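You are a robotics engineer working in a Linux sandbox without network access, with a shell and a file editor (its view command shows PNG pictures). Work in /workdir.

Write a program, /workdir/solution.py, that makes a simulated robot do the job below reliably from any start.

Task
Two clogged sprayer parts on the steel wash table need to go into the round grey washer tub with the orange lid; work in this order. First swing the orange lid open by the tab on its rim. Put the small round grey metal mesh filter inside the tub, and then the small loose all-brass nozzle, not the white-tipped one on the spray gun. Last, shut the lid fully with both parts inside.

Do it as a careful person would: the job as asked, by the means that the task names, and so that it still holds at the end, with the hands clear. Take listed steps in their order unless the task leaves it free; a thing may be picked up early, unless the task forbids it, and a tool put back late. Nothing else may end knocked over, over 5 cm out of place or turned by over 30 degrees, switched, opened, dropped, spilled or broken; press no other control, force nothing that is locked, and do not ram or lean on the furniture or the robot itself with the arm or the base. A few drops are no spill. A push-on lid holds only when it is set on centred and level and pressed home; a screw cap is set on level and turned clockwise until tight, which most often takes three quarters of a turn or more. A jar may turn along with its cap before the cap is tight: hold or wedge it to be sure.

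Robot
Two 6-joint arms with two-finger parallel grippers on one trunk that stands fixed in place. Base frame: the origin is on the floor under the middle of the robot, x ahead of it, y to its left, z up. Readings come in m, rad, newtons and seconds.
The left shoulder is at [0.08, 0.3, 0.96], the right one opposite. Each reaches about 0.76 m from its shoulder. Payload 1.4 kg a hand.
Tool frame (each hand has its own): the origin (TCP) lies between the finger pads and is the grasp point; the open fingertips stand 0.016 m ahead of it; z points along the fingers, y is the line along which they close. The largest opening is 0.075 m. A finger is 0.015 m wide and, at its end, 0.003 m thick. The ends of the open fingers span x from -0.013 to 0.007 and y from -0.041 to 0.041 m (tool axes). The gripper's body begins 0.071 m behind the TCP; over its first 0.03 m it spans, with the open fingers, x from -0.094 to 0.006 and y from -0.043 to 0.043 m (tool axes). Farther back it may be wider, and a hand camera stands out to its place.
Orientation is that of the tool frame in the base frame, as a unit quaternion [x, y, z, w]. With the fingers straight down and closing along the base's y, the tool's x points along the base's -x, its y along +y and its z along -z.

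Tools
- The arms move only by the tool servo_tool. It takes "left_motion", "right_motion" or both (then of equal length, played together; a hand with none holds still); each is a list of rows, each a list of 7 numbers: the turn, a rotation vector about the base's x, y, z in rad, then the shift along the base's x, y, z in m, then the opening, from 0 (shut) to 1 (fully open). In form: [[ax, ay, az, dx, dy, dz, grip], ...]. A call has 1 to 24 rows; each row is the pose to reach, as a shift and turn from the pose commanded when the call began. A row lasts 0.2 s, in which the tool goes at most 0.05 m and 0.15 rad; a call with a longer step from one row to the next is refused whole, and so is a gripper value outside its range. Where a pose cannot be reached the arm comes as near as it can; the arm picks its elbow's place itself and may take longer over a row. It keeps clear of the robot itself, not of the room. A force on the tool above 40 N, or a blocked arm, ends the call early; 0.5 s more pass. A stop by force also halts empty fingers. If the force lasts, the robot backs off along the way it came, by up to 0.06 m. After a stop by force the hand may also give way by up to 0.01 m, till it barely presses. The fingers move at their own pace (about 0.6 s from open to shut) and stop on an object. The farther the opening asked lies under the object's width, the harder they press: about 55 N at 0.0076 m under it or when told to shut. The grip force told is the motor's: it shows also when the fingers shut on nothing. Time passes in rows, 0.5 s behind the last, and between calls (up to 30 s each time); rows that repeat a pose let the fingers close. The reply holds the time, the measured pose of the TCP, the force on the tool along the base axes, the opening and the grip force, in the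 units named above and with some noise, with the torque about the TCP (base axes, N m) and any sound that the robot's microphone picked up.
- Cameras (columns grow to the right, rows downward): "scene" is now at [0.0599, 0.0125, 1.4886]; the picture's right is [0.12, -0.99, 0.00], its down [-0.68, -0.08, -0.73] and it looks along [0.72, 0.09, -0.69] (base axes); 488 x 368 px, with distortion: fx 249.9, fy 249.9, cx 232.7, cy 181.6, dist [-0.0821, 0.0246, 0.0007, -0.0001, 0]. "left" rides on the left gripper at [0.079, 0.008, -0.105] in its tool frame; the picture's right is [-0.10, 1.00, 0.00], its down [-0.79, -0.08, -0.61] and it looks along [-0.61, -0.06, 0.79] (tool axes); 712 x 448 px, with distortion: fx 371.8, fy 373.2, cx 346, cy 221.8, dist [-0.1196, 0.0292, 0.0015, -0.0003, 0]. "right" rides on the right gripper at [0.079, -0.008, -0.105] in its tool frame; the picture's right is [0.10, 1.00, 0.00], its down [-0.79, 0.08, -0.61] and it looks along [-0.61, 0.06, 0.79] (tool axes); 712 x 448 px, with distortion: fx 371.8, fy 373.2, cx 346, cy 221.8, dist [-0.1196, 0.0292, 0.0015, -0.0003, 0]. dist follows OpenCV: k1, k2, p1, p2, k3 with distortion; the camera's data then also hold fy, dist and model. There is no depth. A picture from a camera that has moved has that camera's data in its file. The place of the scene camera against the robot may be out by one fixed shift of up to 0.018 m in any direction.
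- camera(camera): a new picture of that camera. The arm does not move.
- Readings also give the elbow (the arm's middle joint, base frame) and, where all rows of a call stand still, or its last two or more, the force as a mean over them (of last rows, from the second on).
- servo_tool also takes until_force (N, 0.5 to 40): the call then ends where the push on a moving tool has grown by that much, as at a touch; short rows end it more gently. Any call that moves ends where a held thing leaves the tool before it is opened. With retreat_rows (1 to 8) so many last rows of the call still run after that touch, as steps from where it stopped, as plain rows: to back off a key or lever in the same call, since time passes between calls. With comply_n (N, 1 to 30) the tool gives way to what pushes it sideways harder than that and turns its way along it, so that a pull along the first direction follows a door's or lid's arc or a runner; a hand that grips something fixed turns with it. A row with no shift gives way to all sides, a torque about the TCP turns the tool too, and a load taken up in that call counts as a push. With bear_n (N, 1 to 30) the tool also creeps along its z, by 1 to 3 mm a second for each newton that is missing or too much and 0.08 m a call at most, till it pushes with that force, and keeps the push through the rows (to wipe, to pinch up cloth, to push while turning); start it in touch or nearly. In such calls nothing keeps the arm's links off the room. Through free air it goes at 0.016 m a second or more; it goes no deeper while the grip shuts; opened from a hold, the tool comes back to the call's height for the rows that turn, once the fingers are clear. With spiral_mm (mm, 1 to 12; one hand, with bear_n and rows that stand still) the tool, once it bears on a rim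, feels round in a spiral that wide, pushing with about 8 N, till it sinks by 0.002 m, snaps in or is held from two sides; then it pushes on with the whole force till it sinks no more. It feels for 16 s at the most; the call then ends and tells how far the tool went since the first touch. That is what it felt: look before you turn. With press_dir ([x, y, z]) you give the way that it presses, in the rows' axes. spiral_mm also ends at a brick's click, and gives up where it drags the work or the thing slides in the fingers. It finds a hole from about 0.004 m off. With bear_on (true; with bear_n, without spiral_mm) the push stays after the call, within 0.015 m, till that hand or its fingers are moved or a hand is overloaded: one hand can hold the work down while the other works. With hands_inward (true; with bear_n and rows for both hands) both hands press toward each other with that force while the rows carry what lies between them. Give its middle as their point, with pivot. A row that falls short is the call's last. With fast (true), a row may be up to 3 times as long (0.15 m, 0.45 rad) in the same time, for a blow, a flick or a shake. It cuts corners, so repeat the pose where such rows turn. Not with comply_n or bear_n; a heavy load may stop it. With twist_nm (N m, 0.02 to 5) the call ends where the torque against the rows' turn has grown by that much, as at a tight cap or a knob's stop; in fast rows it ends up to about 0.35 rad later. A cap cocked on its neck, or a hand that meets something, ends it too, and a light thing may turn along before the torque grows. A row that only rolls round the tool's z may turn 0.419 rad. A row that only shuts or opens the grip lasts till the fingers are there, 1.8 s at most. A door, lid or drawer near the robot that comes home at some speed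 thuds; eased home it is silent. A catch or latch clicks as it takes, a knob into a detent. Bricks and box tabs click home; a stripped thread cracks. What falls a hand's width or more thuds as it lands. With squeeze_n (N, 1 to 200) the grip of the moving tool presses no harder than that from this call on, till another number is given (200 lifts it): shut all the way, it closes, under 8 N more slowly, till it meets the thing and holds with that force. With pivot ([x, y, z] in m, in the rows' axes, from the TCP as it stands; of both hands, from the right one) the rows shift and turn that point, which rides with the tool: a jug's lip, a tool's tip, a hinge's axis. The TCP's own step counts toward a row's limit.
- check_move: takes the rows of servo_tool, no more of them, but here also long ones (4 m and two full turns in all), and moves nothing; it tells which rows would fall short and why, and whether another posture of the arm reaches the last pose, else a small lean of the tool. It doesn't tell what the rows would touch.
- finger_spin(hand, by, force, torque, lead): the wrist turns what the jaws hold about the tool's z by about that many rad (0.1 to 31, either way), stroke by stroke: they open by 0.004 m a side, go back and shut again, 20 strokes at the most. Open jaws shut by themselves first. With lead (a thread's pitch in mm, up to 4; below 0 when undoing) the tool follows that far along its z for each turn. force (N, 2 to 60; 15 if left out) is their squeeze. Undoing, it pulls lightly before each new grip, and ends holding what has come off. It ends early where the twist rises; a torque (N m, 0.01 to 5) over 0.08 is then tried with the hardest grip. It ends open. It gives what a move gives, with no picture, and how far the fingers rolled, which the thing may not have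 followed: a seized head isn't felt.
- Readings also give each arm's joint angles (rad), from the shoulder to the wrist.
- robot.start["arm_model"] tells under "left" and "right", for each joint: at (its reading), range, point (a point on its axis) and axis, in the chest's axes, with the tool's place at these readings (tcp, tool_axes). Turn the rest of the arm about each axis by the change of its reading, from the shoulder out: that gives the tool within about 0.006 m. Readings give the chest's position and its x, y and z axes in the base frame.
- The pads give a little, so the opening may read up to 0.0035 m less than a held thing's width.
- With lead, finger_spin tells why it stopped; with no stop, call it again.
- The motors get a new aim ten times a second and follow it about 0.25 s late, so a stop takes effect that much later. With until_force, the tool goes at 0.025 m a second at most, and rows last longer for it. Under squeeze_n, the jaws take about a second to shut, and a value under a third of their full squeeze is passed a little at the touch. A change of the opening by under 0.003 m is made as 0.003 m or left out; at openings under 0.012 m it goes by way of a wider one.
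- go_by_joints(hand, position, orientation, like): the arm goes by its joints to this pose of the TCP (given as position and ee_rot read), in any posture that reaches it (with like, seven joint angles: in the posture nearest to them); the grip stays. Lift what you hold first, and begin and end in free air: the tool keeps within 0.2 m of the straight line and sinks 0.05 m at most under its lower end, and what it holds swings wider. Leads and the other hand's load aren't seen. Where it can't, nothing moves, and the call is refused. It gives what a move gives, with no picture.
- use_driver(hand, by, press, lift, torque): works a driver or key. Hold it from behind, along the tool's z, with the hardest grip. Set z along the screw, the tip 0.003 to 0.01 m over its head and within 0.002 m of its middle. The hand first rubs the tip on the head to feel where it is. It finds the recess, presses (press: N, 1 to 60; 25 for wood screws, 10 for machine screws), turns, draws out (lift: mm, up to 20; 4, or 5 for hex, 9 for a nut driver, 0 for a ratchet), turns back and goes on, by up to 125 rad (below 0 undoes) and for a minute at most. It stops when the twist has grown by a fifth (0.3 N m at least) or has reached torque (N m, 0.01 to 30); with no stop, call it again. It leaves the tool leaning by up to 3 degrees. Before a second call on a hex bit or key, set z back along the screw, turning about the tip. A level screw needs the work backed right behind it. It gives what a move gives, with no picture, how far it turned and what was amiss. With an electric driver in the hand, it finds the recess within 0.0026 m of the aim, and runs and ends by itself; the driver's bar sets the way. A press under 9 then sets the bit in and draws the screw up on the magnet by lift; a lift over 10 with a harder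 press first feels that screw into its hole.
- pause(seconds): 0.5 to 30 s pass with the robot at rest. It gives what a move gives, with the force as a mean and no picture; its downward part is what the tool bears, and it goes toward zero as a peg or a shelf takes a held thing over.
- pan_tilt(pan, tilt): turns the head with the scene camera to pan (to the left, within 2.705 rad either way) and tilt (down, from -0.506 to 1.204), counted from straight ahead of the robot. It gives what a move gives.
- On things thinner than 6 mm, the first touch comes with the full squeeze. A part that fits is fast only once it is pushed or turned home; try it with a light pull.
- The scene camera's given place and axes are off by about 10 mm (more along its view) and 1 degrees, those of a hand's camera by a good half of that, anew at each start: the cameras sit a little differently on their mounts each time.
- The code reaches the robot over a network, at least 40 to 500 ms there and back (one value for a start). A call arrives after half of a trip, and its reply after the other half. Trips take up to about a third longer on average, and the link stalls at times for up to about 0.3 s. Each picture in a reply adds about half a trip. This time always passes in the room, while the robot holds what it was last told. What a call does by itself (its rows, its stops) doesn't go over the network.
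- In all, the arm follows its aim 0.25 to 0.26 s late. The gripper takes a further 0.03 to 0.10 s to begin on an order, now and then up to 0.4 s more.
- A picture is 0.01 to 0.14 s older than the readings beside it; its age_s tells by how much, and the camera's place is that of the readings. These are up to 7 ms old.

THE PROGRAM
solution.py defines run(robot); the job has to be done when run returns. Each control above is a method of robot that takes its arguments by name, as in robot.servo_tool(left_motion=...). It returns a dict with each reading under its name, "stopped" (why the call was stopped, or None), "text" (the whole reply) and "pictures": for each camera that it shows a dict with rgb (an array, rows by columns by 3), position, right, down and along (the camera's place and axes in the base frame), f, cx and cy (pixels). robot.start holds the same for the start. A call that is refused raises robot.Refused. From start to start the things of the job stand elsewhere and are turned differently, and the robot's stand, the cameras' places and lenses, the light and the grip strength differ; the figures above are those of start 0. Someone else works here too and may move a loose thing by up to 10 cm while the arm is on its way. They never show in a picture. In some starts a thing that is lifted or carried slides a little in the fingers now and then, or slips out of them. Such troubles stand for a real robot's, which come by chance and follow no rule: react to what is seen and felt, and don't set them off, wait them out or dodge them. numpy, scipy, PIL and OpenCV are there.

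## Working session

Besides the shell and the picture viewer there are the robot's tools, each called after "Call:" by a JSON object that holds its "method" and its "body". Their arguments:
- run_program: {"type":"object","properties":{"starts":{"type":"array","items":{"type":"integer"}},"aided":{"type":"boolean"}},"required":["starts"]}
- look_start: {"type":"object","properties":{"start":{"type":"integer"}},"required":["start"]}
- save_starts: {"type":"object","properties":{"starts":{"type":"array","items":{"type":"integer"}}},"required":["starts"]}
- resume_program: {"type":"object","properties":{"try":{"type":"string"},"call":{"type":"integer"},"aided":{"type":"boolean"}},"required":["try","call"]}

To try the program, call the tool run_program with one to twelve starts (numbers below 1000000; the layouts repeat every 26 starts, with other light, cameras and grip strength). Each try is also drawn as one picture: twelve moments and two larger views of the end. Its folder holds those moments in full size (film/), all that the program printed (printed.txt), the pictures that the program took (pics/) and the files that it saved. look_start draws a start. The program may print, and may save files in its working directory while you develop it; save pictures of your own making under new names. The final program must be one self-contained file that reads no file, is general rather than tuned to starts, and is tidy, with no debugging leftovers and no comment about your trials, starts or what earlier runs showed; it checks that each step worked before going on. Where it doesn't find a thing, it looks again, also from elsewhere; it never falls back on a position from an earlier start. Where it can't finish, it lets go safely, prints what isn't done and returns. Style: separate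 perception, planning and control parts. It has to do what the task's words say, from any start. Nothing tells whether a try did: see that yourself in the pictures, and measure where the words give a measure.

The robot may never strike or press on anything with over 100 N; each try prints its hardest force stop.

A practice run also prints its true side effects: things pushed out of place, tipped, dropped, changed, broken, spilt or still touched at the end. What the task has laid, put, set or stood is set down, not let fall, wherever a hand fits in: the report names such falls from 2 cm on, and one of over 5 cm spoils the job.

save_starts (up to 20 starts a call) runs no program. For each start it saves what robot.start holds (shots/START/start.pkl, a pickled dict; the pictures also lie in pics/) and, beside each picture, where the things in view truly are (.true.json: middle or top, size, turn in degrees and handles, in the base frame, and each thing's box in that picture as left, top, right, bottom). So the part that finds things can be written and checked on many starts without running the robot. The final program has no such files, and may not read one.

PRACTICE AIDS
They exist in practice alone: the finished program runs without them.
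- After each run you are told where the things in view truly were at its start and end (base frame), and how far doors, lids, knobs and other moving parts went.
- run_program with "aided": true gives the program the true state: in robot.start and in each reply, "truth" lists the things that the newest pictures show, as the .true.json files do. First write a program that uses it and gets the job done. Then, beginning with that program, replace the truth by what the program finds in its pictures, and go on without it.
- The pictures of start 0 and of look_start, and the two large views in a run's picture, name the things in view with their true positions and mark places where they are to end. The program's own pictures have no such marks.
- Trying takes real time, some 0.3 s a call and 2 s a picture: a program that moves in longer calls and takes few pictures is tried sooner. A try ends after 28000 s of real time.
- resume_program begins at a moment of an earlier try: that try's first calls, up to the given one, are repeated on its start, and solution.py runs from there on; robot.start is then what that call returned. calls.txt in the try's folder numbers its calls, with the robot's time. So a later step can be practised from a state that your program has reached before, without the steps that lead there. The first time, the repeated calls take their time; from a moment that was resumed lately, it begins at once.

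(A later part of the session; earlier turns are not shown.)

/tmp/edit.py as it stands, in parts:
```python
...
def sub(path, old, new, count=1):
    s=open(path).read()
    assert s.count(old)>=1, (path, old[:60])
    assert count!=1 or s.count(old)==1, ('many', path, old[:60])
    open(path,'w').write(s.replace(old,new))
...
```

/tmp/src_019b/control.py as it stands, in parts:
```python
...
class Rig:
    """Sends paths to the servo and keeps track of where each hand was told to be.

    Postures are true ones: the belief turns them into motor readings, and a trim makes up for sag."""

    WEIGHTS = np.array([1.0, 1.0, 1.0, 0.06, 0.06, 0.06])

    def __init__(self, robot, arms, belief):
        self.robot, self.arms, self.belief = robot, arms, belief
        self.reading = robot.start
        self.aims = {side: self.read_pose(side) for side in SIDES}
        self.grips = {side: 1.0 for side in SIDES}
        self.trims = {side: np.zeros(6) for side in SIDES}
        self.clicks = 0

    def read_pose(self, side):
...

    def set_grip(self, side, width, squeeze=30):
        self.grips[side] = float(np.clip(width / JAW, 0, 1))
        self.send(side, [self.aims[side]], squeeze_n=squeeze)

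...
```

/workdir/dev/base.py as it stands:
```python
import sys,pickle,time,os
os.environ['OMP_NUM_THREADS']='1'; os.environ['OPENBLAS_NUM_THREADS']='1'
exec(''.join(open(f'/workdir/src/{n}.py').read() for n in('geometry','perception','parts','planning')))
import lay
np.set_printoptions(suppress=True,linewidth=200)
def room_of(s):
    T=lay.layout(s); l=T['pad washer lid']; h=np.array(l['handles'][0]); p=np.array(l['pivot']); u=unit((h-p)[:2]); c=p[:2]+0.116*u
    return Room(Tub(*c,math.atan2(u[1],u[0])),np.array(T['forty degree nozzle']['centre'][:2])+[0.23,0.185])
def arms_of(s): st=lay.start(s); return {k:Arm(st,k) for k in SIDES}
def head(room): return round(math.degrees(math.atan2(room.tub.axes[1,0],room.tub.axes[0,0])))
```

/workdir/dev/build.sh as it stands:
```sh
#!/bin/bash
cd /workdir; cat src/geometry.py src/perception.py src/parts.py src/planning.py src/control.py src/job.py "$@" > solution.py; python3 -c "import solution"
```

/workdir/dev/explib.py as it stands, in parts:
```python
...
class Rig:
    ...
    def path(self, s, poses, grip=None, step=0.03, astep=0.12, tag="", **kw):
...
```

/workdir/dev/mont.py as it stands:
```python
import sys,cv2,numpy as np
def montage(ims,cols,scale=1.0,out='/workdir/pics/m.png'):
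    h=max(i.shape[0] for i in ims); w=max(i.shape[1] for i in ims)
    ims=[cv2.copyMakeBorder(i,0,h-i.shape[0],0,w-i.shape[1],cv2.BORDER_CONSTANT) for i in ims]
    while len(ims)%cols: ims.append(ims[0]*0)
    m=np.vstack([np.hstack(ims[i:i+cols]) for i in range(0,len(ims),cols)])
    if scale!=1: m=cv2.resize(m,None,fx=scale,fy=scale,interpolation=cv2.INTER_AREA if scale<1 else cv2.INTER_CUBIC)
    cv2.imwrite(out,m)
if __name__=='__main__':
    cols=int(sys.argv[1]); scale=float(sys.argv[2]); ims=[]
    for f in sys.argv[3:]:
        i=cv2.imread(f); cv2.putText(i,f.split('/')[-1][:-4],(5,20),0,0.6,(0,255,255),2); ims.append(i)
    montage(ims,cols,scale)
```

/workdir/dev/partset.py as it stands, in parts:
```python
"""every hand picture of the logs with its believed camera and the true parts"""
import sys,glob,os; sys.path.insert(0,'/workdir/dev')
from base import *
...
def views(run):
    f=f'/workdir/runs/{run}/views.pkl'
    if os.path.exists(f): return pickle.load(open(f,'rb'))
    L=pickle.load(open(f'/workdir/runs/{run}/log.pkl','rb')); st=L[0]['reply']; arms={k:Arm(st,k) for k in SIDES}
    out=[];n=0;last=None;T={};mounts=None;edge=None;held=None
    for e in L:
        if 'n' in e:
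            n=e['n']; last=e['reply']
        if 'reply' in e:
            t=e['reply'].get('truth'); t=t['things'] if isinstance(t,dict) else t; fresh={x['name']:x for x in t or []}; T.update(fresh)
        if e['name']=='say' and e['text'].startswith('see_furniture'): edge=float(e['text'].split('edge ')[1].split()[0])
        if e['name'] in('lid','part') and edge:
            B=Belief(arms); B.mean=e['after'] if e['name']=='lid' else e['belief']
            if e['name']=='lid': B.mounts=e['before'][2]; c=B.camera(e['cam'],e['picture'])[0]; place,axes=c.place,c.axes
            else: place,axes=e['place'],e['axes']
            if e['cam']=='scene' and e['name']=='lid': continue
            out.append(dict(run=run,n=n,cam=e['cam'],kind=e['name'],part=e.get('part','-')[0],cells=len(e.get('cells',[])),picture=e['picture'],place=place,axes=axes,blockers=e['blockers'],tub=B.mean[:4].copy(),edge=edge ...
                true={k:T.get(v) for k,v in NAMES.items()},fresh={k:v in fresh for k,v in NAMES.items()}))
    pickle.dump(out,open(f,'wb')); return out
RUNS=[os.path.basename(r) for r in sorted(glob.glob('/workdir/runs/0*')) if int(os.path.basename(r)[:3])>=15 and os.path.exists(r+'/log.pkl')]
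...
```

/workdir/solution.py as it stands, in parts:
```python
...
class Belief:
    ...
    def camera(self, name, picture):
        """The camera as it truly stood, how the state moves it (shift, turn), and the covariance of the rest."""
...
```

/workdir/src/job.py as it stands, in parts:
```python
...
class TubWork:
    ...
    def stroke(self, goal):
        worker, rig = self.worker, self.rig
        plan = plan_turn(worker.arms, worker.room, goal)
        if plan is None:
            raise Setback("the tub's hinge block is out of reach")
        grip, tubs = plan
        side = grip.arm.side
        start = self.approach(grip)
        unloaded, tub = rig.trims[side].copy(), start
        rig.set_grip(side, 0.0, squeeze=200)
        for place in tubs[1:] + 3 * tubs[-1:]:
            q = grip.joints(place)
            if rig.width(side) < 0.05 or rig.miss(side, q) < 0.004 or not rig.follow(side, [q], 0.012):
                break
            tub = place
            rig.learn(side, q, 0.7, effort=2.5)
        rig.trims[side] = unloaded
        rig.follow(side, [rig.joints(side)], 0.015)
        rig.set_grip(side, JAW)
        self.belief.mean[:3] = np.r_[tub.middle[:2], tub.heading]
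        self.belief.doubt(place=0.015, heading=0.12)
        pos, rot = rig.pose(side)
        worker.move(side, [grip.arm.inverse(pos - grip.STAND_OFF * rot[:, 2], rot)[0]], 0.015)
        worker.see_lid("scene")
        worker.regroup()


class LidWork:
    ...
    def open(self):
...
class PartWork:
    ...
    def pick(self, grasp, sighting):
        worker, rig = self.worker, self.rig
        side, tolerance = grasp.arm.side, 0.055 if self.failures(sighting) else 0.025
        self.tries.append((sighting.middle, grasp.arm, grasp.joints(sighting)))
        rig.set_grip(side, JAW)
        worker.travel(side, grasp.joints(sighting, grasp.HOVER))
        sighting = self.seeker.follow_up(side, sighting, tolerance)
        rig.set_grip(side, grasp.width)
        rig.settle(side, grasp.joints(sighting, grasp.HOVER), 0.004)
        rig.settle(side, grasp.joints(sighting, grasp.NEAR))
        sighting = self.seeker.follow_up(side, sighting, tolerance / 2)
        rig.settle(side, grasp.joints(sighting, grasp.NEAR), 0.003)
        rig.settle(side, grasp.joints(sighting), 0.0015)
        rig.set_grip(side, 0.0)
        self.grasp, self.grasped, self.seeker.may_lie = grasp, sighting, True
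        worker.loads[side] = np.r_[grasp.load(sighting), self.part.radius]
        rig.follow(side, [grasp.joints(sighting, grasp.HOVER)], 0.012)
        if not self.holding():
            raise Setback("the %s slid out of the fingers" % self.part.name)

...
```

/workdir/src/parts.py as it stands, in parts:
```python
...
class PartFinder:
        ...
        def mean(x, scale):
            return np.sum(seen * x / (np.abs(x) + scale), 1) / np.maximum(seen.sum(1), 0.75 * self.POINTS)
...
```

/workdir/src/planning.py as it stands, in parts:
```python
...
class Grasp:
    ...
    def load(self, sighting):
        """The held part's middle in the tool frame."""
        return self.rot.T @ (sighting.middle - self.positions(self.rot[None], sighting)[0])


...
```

View /workdir/runs/020_start19/film.png

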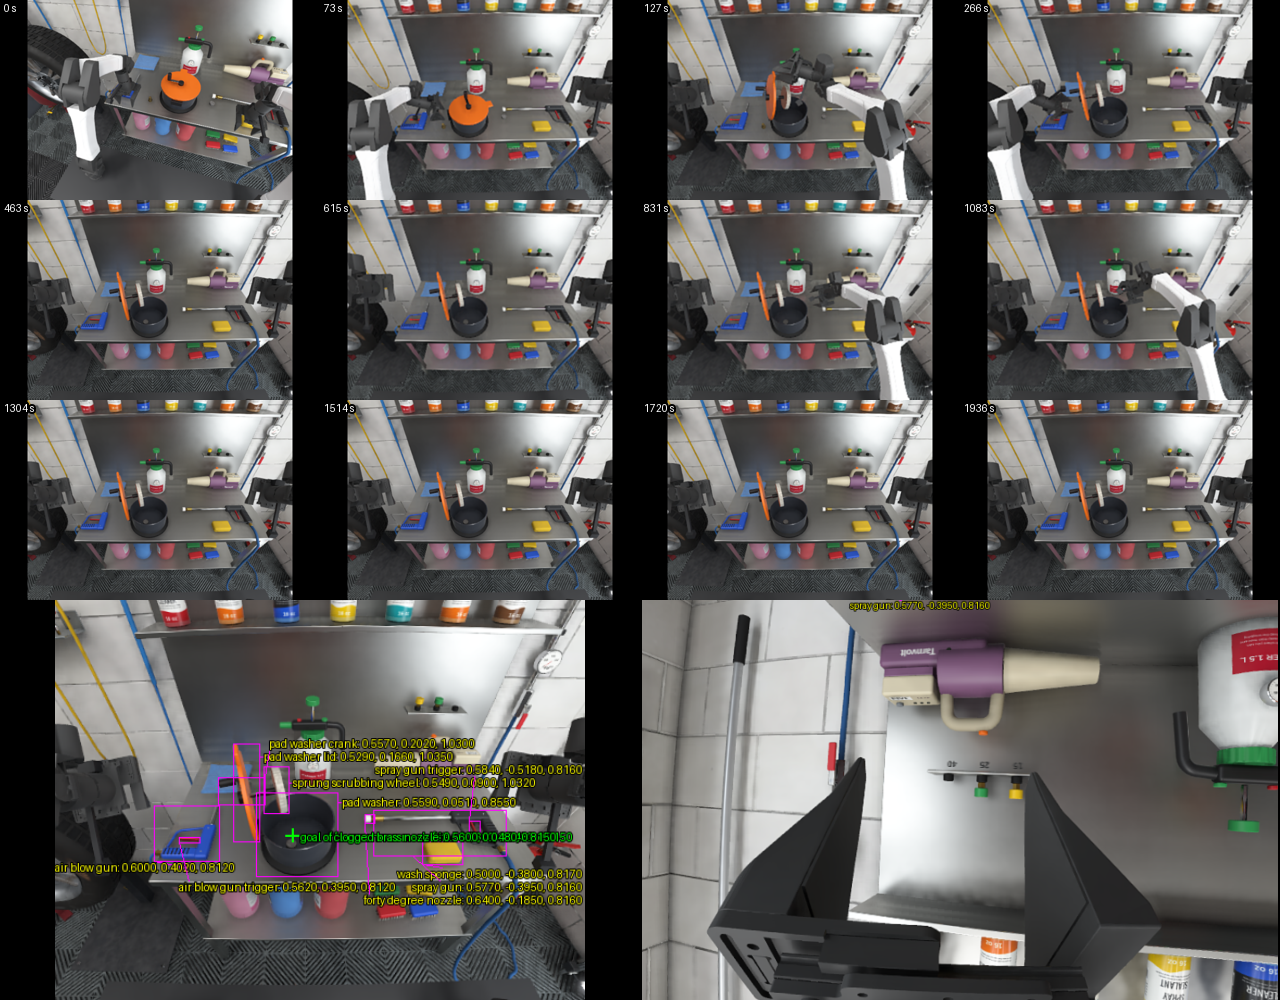

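```bash
cd /workdir; cat > dev/t_held.py <<'EOF'
import sys; sys.path.insert(0,'/workdir/dev')
from partset import *
from mont import montage
ims=[]
for run in RUNS[int(sys.argv[2]):]:
    L=pickle.load(open(f'/workdir/runs/{run}/log.pkl','rb'))
    for i,e in enumerate(L):
        if e['name']=='held' and e['part'][0]==sys.argv[1]:
            nxt=next((f for f in L[i:] if f['name']=='lid' and f['cam']==e['side']),None); pair=[]
            for p in (e['picture'],nxt and nxt['picture']):
                if p is None: p=e['picture']
                u=int(p['cx']); im=p['rgb'][95:245,u-55:u+55,::-1].astype(float); pair.append(np.clip(im*110/im.mean(),0,255).astype(np.uint8))
            im=np.hstack(pair+[np.zeros((150,6,3),np.uint8)]); cv2.putText(im,run[1:3]+'/'+run.split('start')[1],(3,14),0,0.5,(0,255,255),2); ims.append(im)
print(len(ims)); montage(ims,8,1)
EOF
python3 dev/t_held.py b 3
```

```text
31
```

View /workdir/pics/m.png

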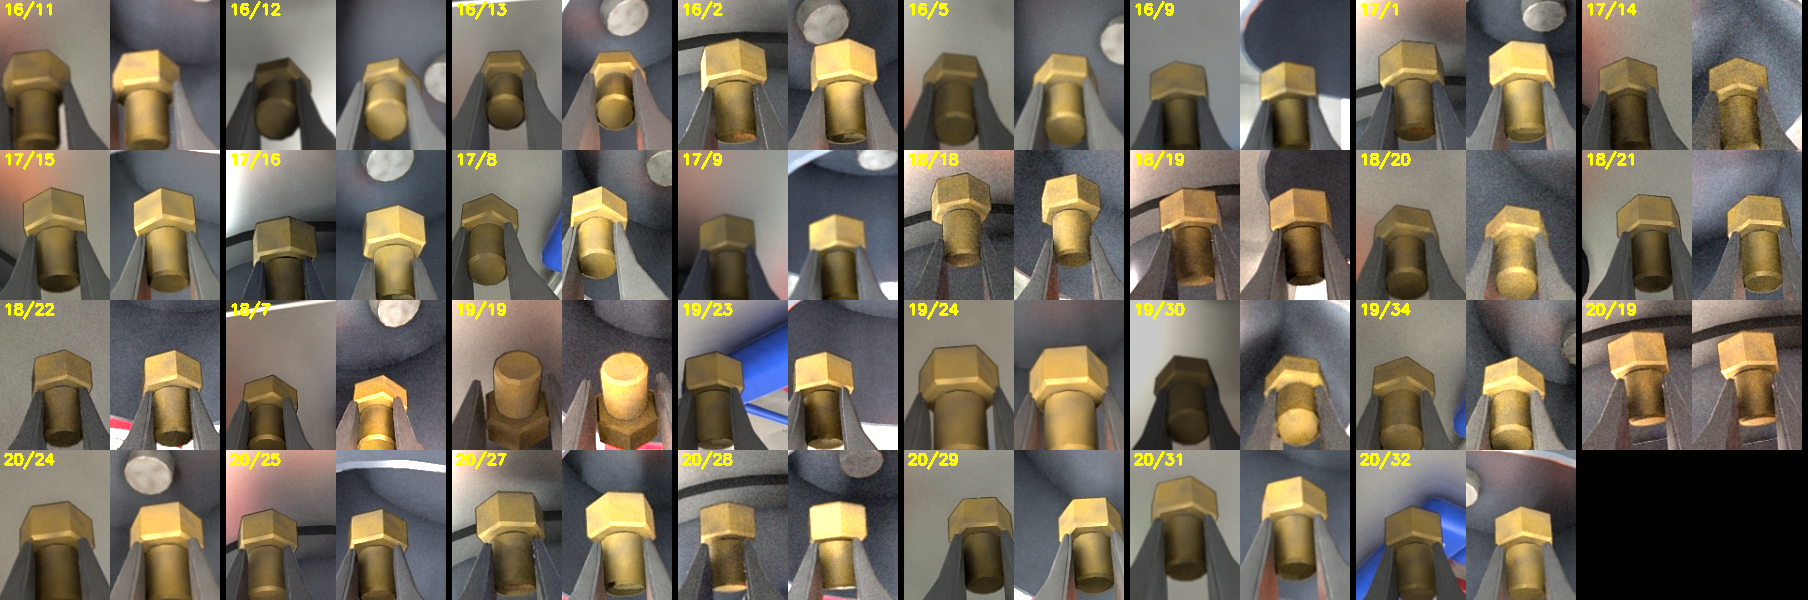

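```bash
cd /workdir; python3 - <<'EOF'
import pickle,numpy as np
L=pickle.load(open('/workdir/runs/020_start19/log.pkl','rb'))
C={e['n']:e for e in L if 'n' in e}
rows=C[156]['kw']['left_motion']
open('solution.py','w').write('''
import numpy as np
from scipy.spatial.transform import Rotation as R
ROWS=np.array(%r)
def run(robot):
    prev=np.zeros(7)
    for k in range(0,24,3):
        rows=[[*(R.from_rotvec(r[:3])*R.from_rotvec(prev[:3]).inv()).as_rotvec().tolist(),*(r[3:6]-prev[3:6]).tolist(),0.0] for r in ROWS[k:k+3]]
        r=robot.servo_tool(left_motion=rows); prev=ROWS[k+2]
        print(k+3,r["clock"],r["left_width"],r["left_grip_force"],r["stopped"]); robot.camera(camera="left")
        if r["stopped"]: break
''' % rows)
EOF
sed -n '150,157p' runs/020_start19/calls.txt | cut -c1-150
```

```text
150 234.4 s servo_tool
151 235.2 s servo_tool
152 236.2 s servo_tool
153 238.7 s servo_tool
154 240.6 s servo_tool
155 240.7 s camera
156 247.9 s servo_tool
157 249.2 s servo_tool
```

Call:
{"method": "resume_program", "body": {"try": "020_start19", "call": 155}}

```text
start 19: the program ran to its end; ended at 250 s after 10 calls; force stops 0; side effects: pad washer was pushed out of place; picture: runs/021_start19/film.png
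truly, at the start (base frame, m): pad washer lid middle [0.586, 0.038, 0.917], turned to -0.0 degrees (shut 0.0, open 95.0); pad washer middle [0.579, 0.038, 0.855], turned 89.0 degrees; wash sponge middle [0.5, -0.38, 0.817]; air blow gun middle [0.6, 0.402, 0.812], turned 61.0 degrees; air blow gun trigger middle [0.562, 0.395, 0.812], turned to -0.0 degrees (shut 0.0, open 18.0); forty degree nozzle middle [0.64, -0.185, 0.816], turned 90.0 degrees; spray gun trigger middle [0.584, -0.518, 0.816], turned to -0.0 degrees (shut 0.0, open 18.0); pad washer crank middle [0.582, 0.075, 0.945], turned to -0.0 degrees (shut 0.0, open 360.0); spray gun middle [0.577, -0.395, 0.816], turned 86.0 degrees
truly, at the end (base frame, m): pad washer lid middle [0.529, 0.165, 1.035], turned to 91.1 degrees (shut 0.0, open 95.0); pad washer middle [0.559, 0.051, 0.855], turned 15.0 degrees; pad washer crank middle [0.557, 0.202, 1.03], turned to -1.0 degrees (shut 0.0, open 360.0); sprung scrubbing wheel middle [0.549, 0.09, 1.031], slid to -0.0 (shut 0.0, open 0.024); wash sponge middle [0.5, -0.38, 0.817]; spray gun trigger middle [0.584, -0.518, 0.816], turned to -0.0 degrees (shut 0.0, open 18.0); spray gun middle [0.577, -0.395, 0.816], turned 86.0 degrees; tar remover spray bottle middle [0.914, 0.232, 1.447], turned -82.0 degrees; foamer pump middle [0.87, 0.0, 1.113], slid to -0.0 (shut 0.0, open 0.055); foamer vent button middle [0.87, 0.045, 1.053], slid to -0.0 (shut 0.0, open 0.003); glass cleaner spray bottle middle [0.913, 0.077, 1.447], turned -74.0 degrees; wheel cleaner spray bottle middle [0.915, 0.388, 1.447], turned -90.0 degrees; spray trigger middle [0.909, 0.267, 1.511], turned to -0.0 degrees (shut 0.0, open 18.0); forty degree nozzle middle [0.64, -0.185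, 0.816], turned 90.0 degrees; foamer thumb trigger middle [0.87, -0.04, 1.053], slid to -0.0 (shut 0.0, open 0.003); foamer head middle [0.87, -0.004, 0.992], turned -90.0 degrees
truly, parts that move: pad washer lid turns from 0 (shut) to 95 (open) degrees: -0 at the start, -0 to 91.2 on the way, 91.1 at the end; air blow gun trigger turns from 0 (shut) to 18 (open) degrees: -0 at the start, -0 to -0 on the way, -0 at the end; spray gun trigger turns from 0 (shut) to 18 (open) degrees: -0 at the start, -0 to -0 on the way, -0 at the end; pad washer crank turns from 0 (shut) to 360 (open) degrees: -0 at the start, -1.5 to -0 on the way, -1 at the end; foamer pump slides from 0 (shut) to 55 (open) mm: -0 at the start, -0 to -0 on the way, -0 at the end; foamer thumb trigger slides from 0 (shut) to 3 (open) mm: -0 at the start, -0 to -0 on the way, -0 at the end; blower trigger slides from 0 (shut) to 3 (open) mm: -0 at the start, -0 to -0 on the way, -0 at the end; foamer vent button slides from 0 (shut) to 3 (open) mm: -0 at the start, -0 to -0 on the way, -0 at the end
3 242.6 0.0142 26.5 None
6 244.0 0.0142 26.9 None
9 245.5 0.0142 27.7 None
12 247.0 0.0142 27.0 None
15 249.5 0.0 42.6 stopped in row 3 (left hand): the held thing left the tool; the commanded pose is now the measured one
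```

```bash
cd /workdir; python3 - <<'EOF'
import glob,cv2,sys,numpy as np; sys.path.insert(0,'dev')
from mont import montage
fs=sorted(glob.glob('runs/021_start19/pics/*left.png')); print(fs)
ims=[cv2.resize(cv2.imread(f)[70:250,270:430],None,fx=2,fy=2) for f in fs]; ims=[np.clip(i*110./i.mean(),0,255).astype(np.uint8) for i in ims]; montage(ims,6,1)
EOF
```

```text
['runs/021_start19/pics/187_left.png', 'runs/021_start19/pics/189_left.png', 'runs/021_start19/pics/191_left.png', 'runs/021_start19/pics/193_left.png', 'runs/021_start19/pics/195_left.png', 'runs/021_start19/pics/197_left.png']
```

View /workdir/pics/m.png

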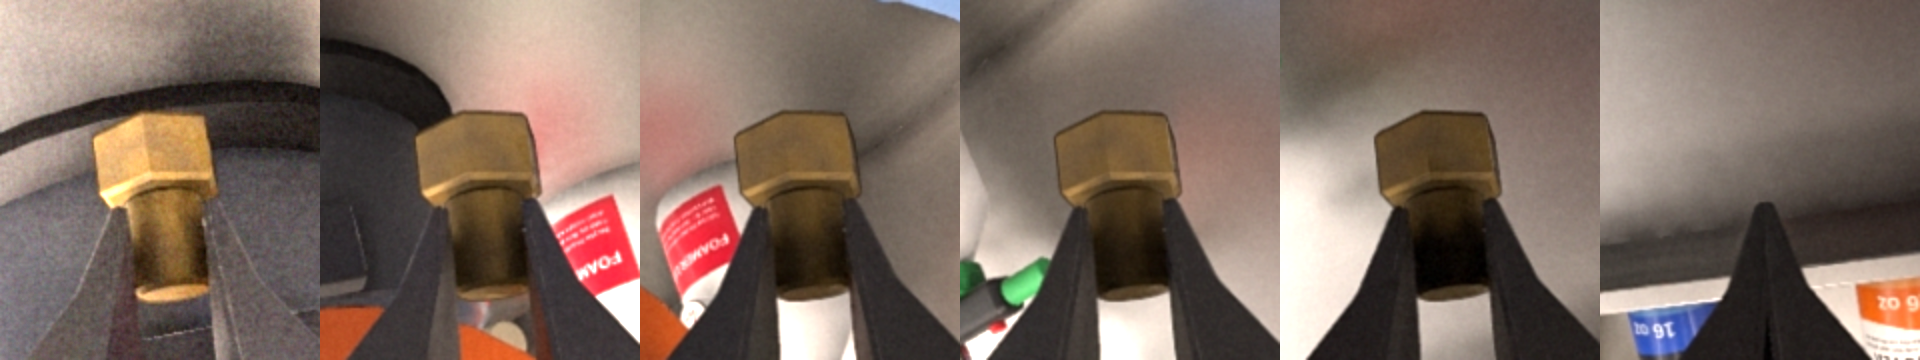

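```bash
cd /workdir; sed -i 's/    prev=np.zeros(7)/    prev=np.zeros(7); robot.servo_tool(left_motion=[[0,0,0,0,0,0,0.0]]*3,squeeze_n=200)/' solution.py; tail -8 solution.py | cut -c1-150
```

```text
ROWS=np.array([[0.013748777111010272, -0.026059631045105676, 0.07441115981036994, 0.013295320464057125, 0.021848092186723622, 0.02487578425119663, 0.0
def run(robot):
    prev=np.zeros(7); robot.servo_tool(left_motion=[[0,0,0,0,0,0,0.0]]*3,squeeze_n=200)
    for k in range(0,24,3):
        rows=[[*(R.from_rotvec(r[:3])*R.from_rotvec(prev[:3]).inv()).as_rotvec().tolist(),*(r[3:6]-prev[3:6]).tolist(),0.0] for r in ROWS[k:k+3]]
        r=robot.servo_tool(left_motion=rows); prev=ROWS[k+2]
        print(k+3,r["clock"],r["left_width"],r["left_grip_force"],r["stopped"]); robot.camera(camera="left")
        if r["stopped"]: break
```

Call:
{"method": "resume_program", "body": {"try": "020_start19", "call": 155}}

```text
start 19: the program ran to its end; ended at 254 s after 17 calls; force stops 0; side effects: pad washer was pushed out of place; clogged nozzle is still touched; picture: runs/022_start19/film.png
truly, at the start (base frame, m): pad washer lid middle [0.586, 0.038, 0.917], turned to -0.0 degrees (shut 0.0, open 95.0); pad washer middle [0.579, 0.038, 0.855], turned 89.0 degrees; wash sponge middle [0.5, -0.38, 0.817]; air blow gun middle [0.6, 0.402, 0.812], turned 61.0 degrees; air blow gun trigger middle [0.562, 0.395, 0.812], turned to -0.0 degrees (shut 0.0, open 18.0); forty degree nozzle middle [0.64, -0.185, 0.816], turned 90.0 degrees; spray gun trigger middle [0.584, -0.518, 0.816], turned to -0.0 degrees (shut 0.0, open 18.0); pad washer crank middle [0.582, 0.075, 0.945], turned to -0.0 degrees (shut 0.0, open 360.0); spray gun middle [0.577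, -0.395, 0.816], turned 86.0 degrees
truly, at the end (base frame, m): pad washer lid middle [0.529, 0.166, 1.035], turned to 91.2 degrees (shut 0.0, open 95.0); pad washer middle [0.559, 0.051, 0.855], turned 15.0 degrees; clogged brass nozzle middle [0.541, -0.008, 1.073], turned 85.0 degrees; sprung scrubbing wheel middle [0.549, 0.09, 1.032], slid to -0.0 (shut 0.0, open 0.024); pad washer crank middle [0.557, 0.202, 1.03], turned to -1.0 degrees (shut 0.0, open 360.0); wash sponge middle [0.5, -0.38, 0.817]; forty degree nozzle middle [0.64, -0.185, 0.816], turned 90.0 degrees; foamer pump middle [0.87, 0.0, 1.113], slid to -0.0 (shut 0.0, open 0.055); foamer thumb trigger middle [0.87, -0.04, 1.053], slid to -0.0 (shut 0.0, open 0.003); foamer vent button middle [0.87, 0.045, 1.053], slid to -0.0 (shut 0.0, open 0.003); spray gun trigger middle [0.584, -0.518, 0.816], turned to -0.0 degrees (shut 0.0, open 18.0); foamer head middle [0.87, -0.004, 0.992], turned -90.0 degrees; spray gun middle [0.577, -0.395, 0.816], turned 86.0 degrees; pump foamer middle [0.862, 0.0, 0.907], turned -90.0 degrees
truly, parts that move: pad washer lid turns from 0 (shut) to 95 (open) degrees: -0 at the start, -0 to 91.2 on the way, 91.2 at the end; air blow gun trigger turns from 0 (shut) to 18 (open) degrees: -0 at the start, -0 to -0 on the way, -0 at the end; spray gun trigger turns from 0 (shut) to 18 (open) degrees: -0 at the start, -0 to -0 on the way, -0 at the end; pad washer crank turns from 0 (shut) to 360 (open) degrees: -0 at the start, -1 to -0 on the way, -1 at the end; sprung scrubbing wheel slides from 0 (shut) to 24 (open) mm: -0 at the start, -0 to -0 on the way, -0 at the end; foamer vent button slides from 0 (shut) to 3 (open) mm: -0 at the start, -0 to -0 on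 the way, -0 at the end; foamer pump slides from 0 (shut) to 55 (open) mm: -0 at the start, -0 to -0 on the way, -0 at the end; foamer thumb trigger slides from 0 (shut) to 3 (open) mm: -0 at the start, -0 to -0 on the way, -0 at the end
3 243.3 0.0139 55.3 None
6 244.8 0.0138 55.3 None
9 246.2 0.0138 55.1 None
12 247.7 0.0138 54.9 None
15 249.2 0.0138 55.1 None
18 250.7 0.0138 54.9 None
21 252.2 0.0138 54.7 None
24 253.9 0.0138 55.0 None
```

```bash
cd /workdir; cat > dev/t_carry.py <<'EOF'
import sys; sys.path.insert(0,'/workdir/dev')
from partset import *
for run in RUNS[int(sys.argv[1]):]:
    L=pickle.load(open(f'/workdir/runs/{run}/log.pkl','rb')); edge=views(run)[0]['edge']; out=[]
    for i,e in enumerate(L):
        if e['name']=='held':
            s=e['side']; p=[f['reply'][s+'_position'] for f in L[:i] if 'n' in f and s+'_position' in f['reply']][-1]; P=[]
            for f in L[i:]:
                if f.get('name')=='lid': break
                if 'n' in f and s+'_motion' in f['kw']: P+=[np.add(p,r[3:6]) for r in f['kw'][s+'_motion']]; p=f['reply'][s+'_position']
            P=np.array(P); out.append('%s rows %2d top %.2f edge %+.2f (%d off)'%(e['part'][0],len(P),P[:,2].max(),P[:,0].min()-edge,(P[:,0]<edge).sum()))
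    print(run,' | '.join(out))
EOF
python3 dev/t_carry.py 11; grep -h "set_grip.*0.000 -> 0.0[23]" runs/020*/notes.txt | head -5
```

```text
017_start1 m rows 13 top 0.98 edge +0.03 (0 off) | b rows 26 top 1.19 edge -0.06 (8 off)
017_start14 m rows 12 top 1.09 edge +0.00 (0 off) | b rows 14 top 0.97 edge +0.04 (0 off)
017_start15 m rows  8 top 0.98 edge +0.04 (0 off) | b rows  8 top 0.98 edge +0.04 (0 off)
017_start16 m rows 16 top 0.98 edge +0.10 (0 off) | b rows 38 top 1.24 edge -0.07 (6 off)
017_start8 m rows 14 top 0.99 edge +0.08 (0 off) | b rows  8 top 1.08 edge +0.05 (0 off)
017_start9 m rows 17 top 1.01 edge +0.02 (0 off) | b rows 28 top 1.26 edge +0.10 (0 off)
018_start18 m rows 12 top 0.99 edge +0.03 (0 off) | b rows 13 top 1.01 edge +0.07 (0 off)
018_start19 m rows 12 top 0.98 edge +0.10 (0 off) | b rows 28 top 1.25 edge +0.08 (0 off)
018_start20 m rows 14 top 1.06 edge +0.05 (0 off) | b rows 13 top 0.98 edge +0.04 (0 off)
018_start21 m rows 28 top 1.10 edge -0.04 (6 off) | b rows 13 top 0.97 edge +0.09 (0 off)
018_start22 m rows 18 top 1.05 edge +0.01 (0 off) | b rows  8 top 1.02 edge +0.17 (0 off)
018_start7 m rows 16 top 1.01 edge +0.01 (0 off) | b rows 21 top 1.17 edge -0.06 (14 off)
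019_start19 m rows 11 top 0.97 edge +0.10 (0 off) | b rows 26 top 1.16 edge -0.09 (14 off)
019_start23 m rows 11 top 1.04 edge +0.02 (0 off) | b rows 23 top 1.18 edge -0.02 (3 off)
019_start24 m rows 28 top 1.36 edge +0.02 (0 off) | b rows  7 top 1.01 edge +0.15 (0 off)
019_start25 
019_start30 m rows 21 top 1.10 edge -0.02 (3 off) | b rows  8 top 0.96 edge +0.18 (0 off)
019_start34 m rows 15 top 0.97 edge +0.12 (0 off) | b rows  7 top 1.08 edge +0.05 (0 off)
020_start19 m rows 14 top 1.00 edge +0.09 (0 off) | b rows 34 top 1.26 edge -0.00 (1 off)
020_start24 m rows 31 top 1.23 edge +0.02 (0 off) | b rows  9 top 0.97 edge +0.14 (0 off)
020_start25 m rows 17 top 1.05 edge +0.13 (0 off) | b rows 10 top 0.97 edge +0.07 (0 off)
020_start27 m rows 16 top 1.02 edge +0.10 (0 off) | b rows 39 top 1.24 edge +0.04 (0 off)
020_start28 m rows 18 top 0.99 edge +0.04 (0 off) | b rows 32 top 1.25 edge +0.08 (0 off)
020_start29 m rows 29 top 1.24 edge +0.01 (0 off) | b rows  7 top 0.99 edge +0.03 (0 off)
020_start31 m rows 29 top 1.22 edge +0.04 (0 off) | b rows  8 top 0.99 edge +0.07 (0 off)
020_start32 m rows 22 top 0.97 edge +0.04 (0 off) | b rows 11 top 0.97 edge +0.05 (0 off)
113 set_grip right 0.000 -> 0.0307 tip z 0.8077 (0s)
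 81 set_grip left 0.000 -> 0.0309 tip z 0.8203 (0s)
 83 set_grip right 0.000 -> 0.0297 tip z 0.8076 (0s)
129 set_grip right 0.000 -> 0.0305 tip z 0.8067 (0s)
103 set_grip right 0.000 -> 0.0308 tip z 0.8061 (0s)
```

```bash
cd /workdir; cat > /tmp/e.py <<'EOF'
import sys; sys.path.insert(0,'/workdir/dev')
from edit import *
J='src/job.py'
sub(J,'''        rig.set_grip(side, 0.0)
        self.grasp,''','''        rig.set_grip(side, 0.0)
        rig.set_grip(side, 0.0, squeeze=rig.FIRM)
        self.grasp,''')
sub(J,"squeeze=200","squeeze=rig.FIRM")
C='src/control.py'
sub(C,'''    WEIGHTS = np.array([1.0, 1.0, 1.0, 0.06, 0.06, 0.06])
''','''    WEIGHTS = np.array([1.0, 1.0, 1.0, 0.06, 0.06, 0.06])
    GENTLE, FIRM = 30, 200      # limits of the squeeze; the second lifts it
''')
sub(C,"squeeze=30","squeeze=GENTLE")
EOF
python3 /tmp/e.py; dev/build.sh dev/wrap.py
```

```text
(no output)
```

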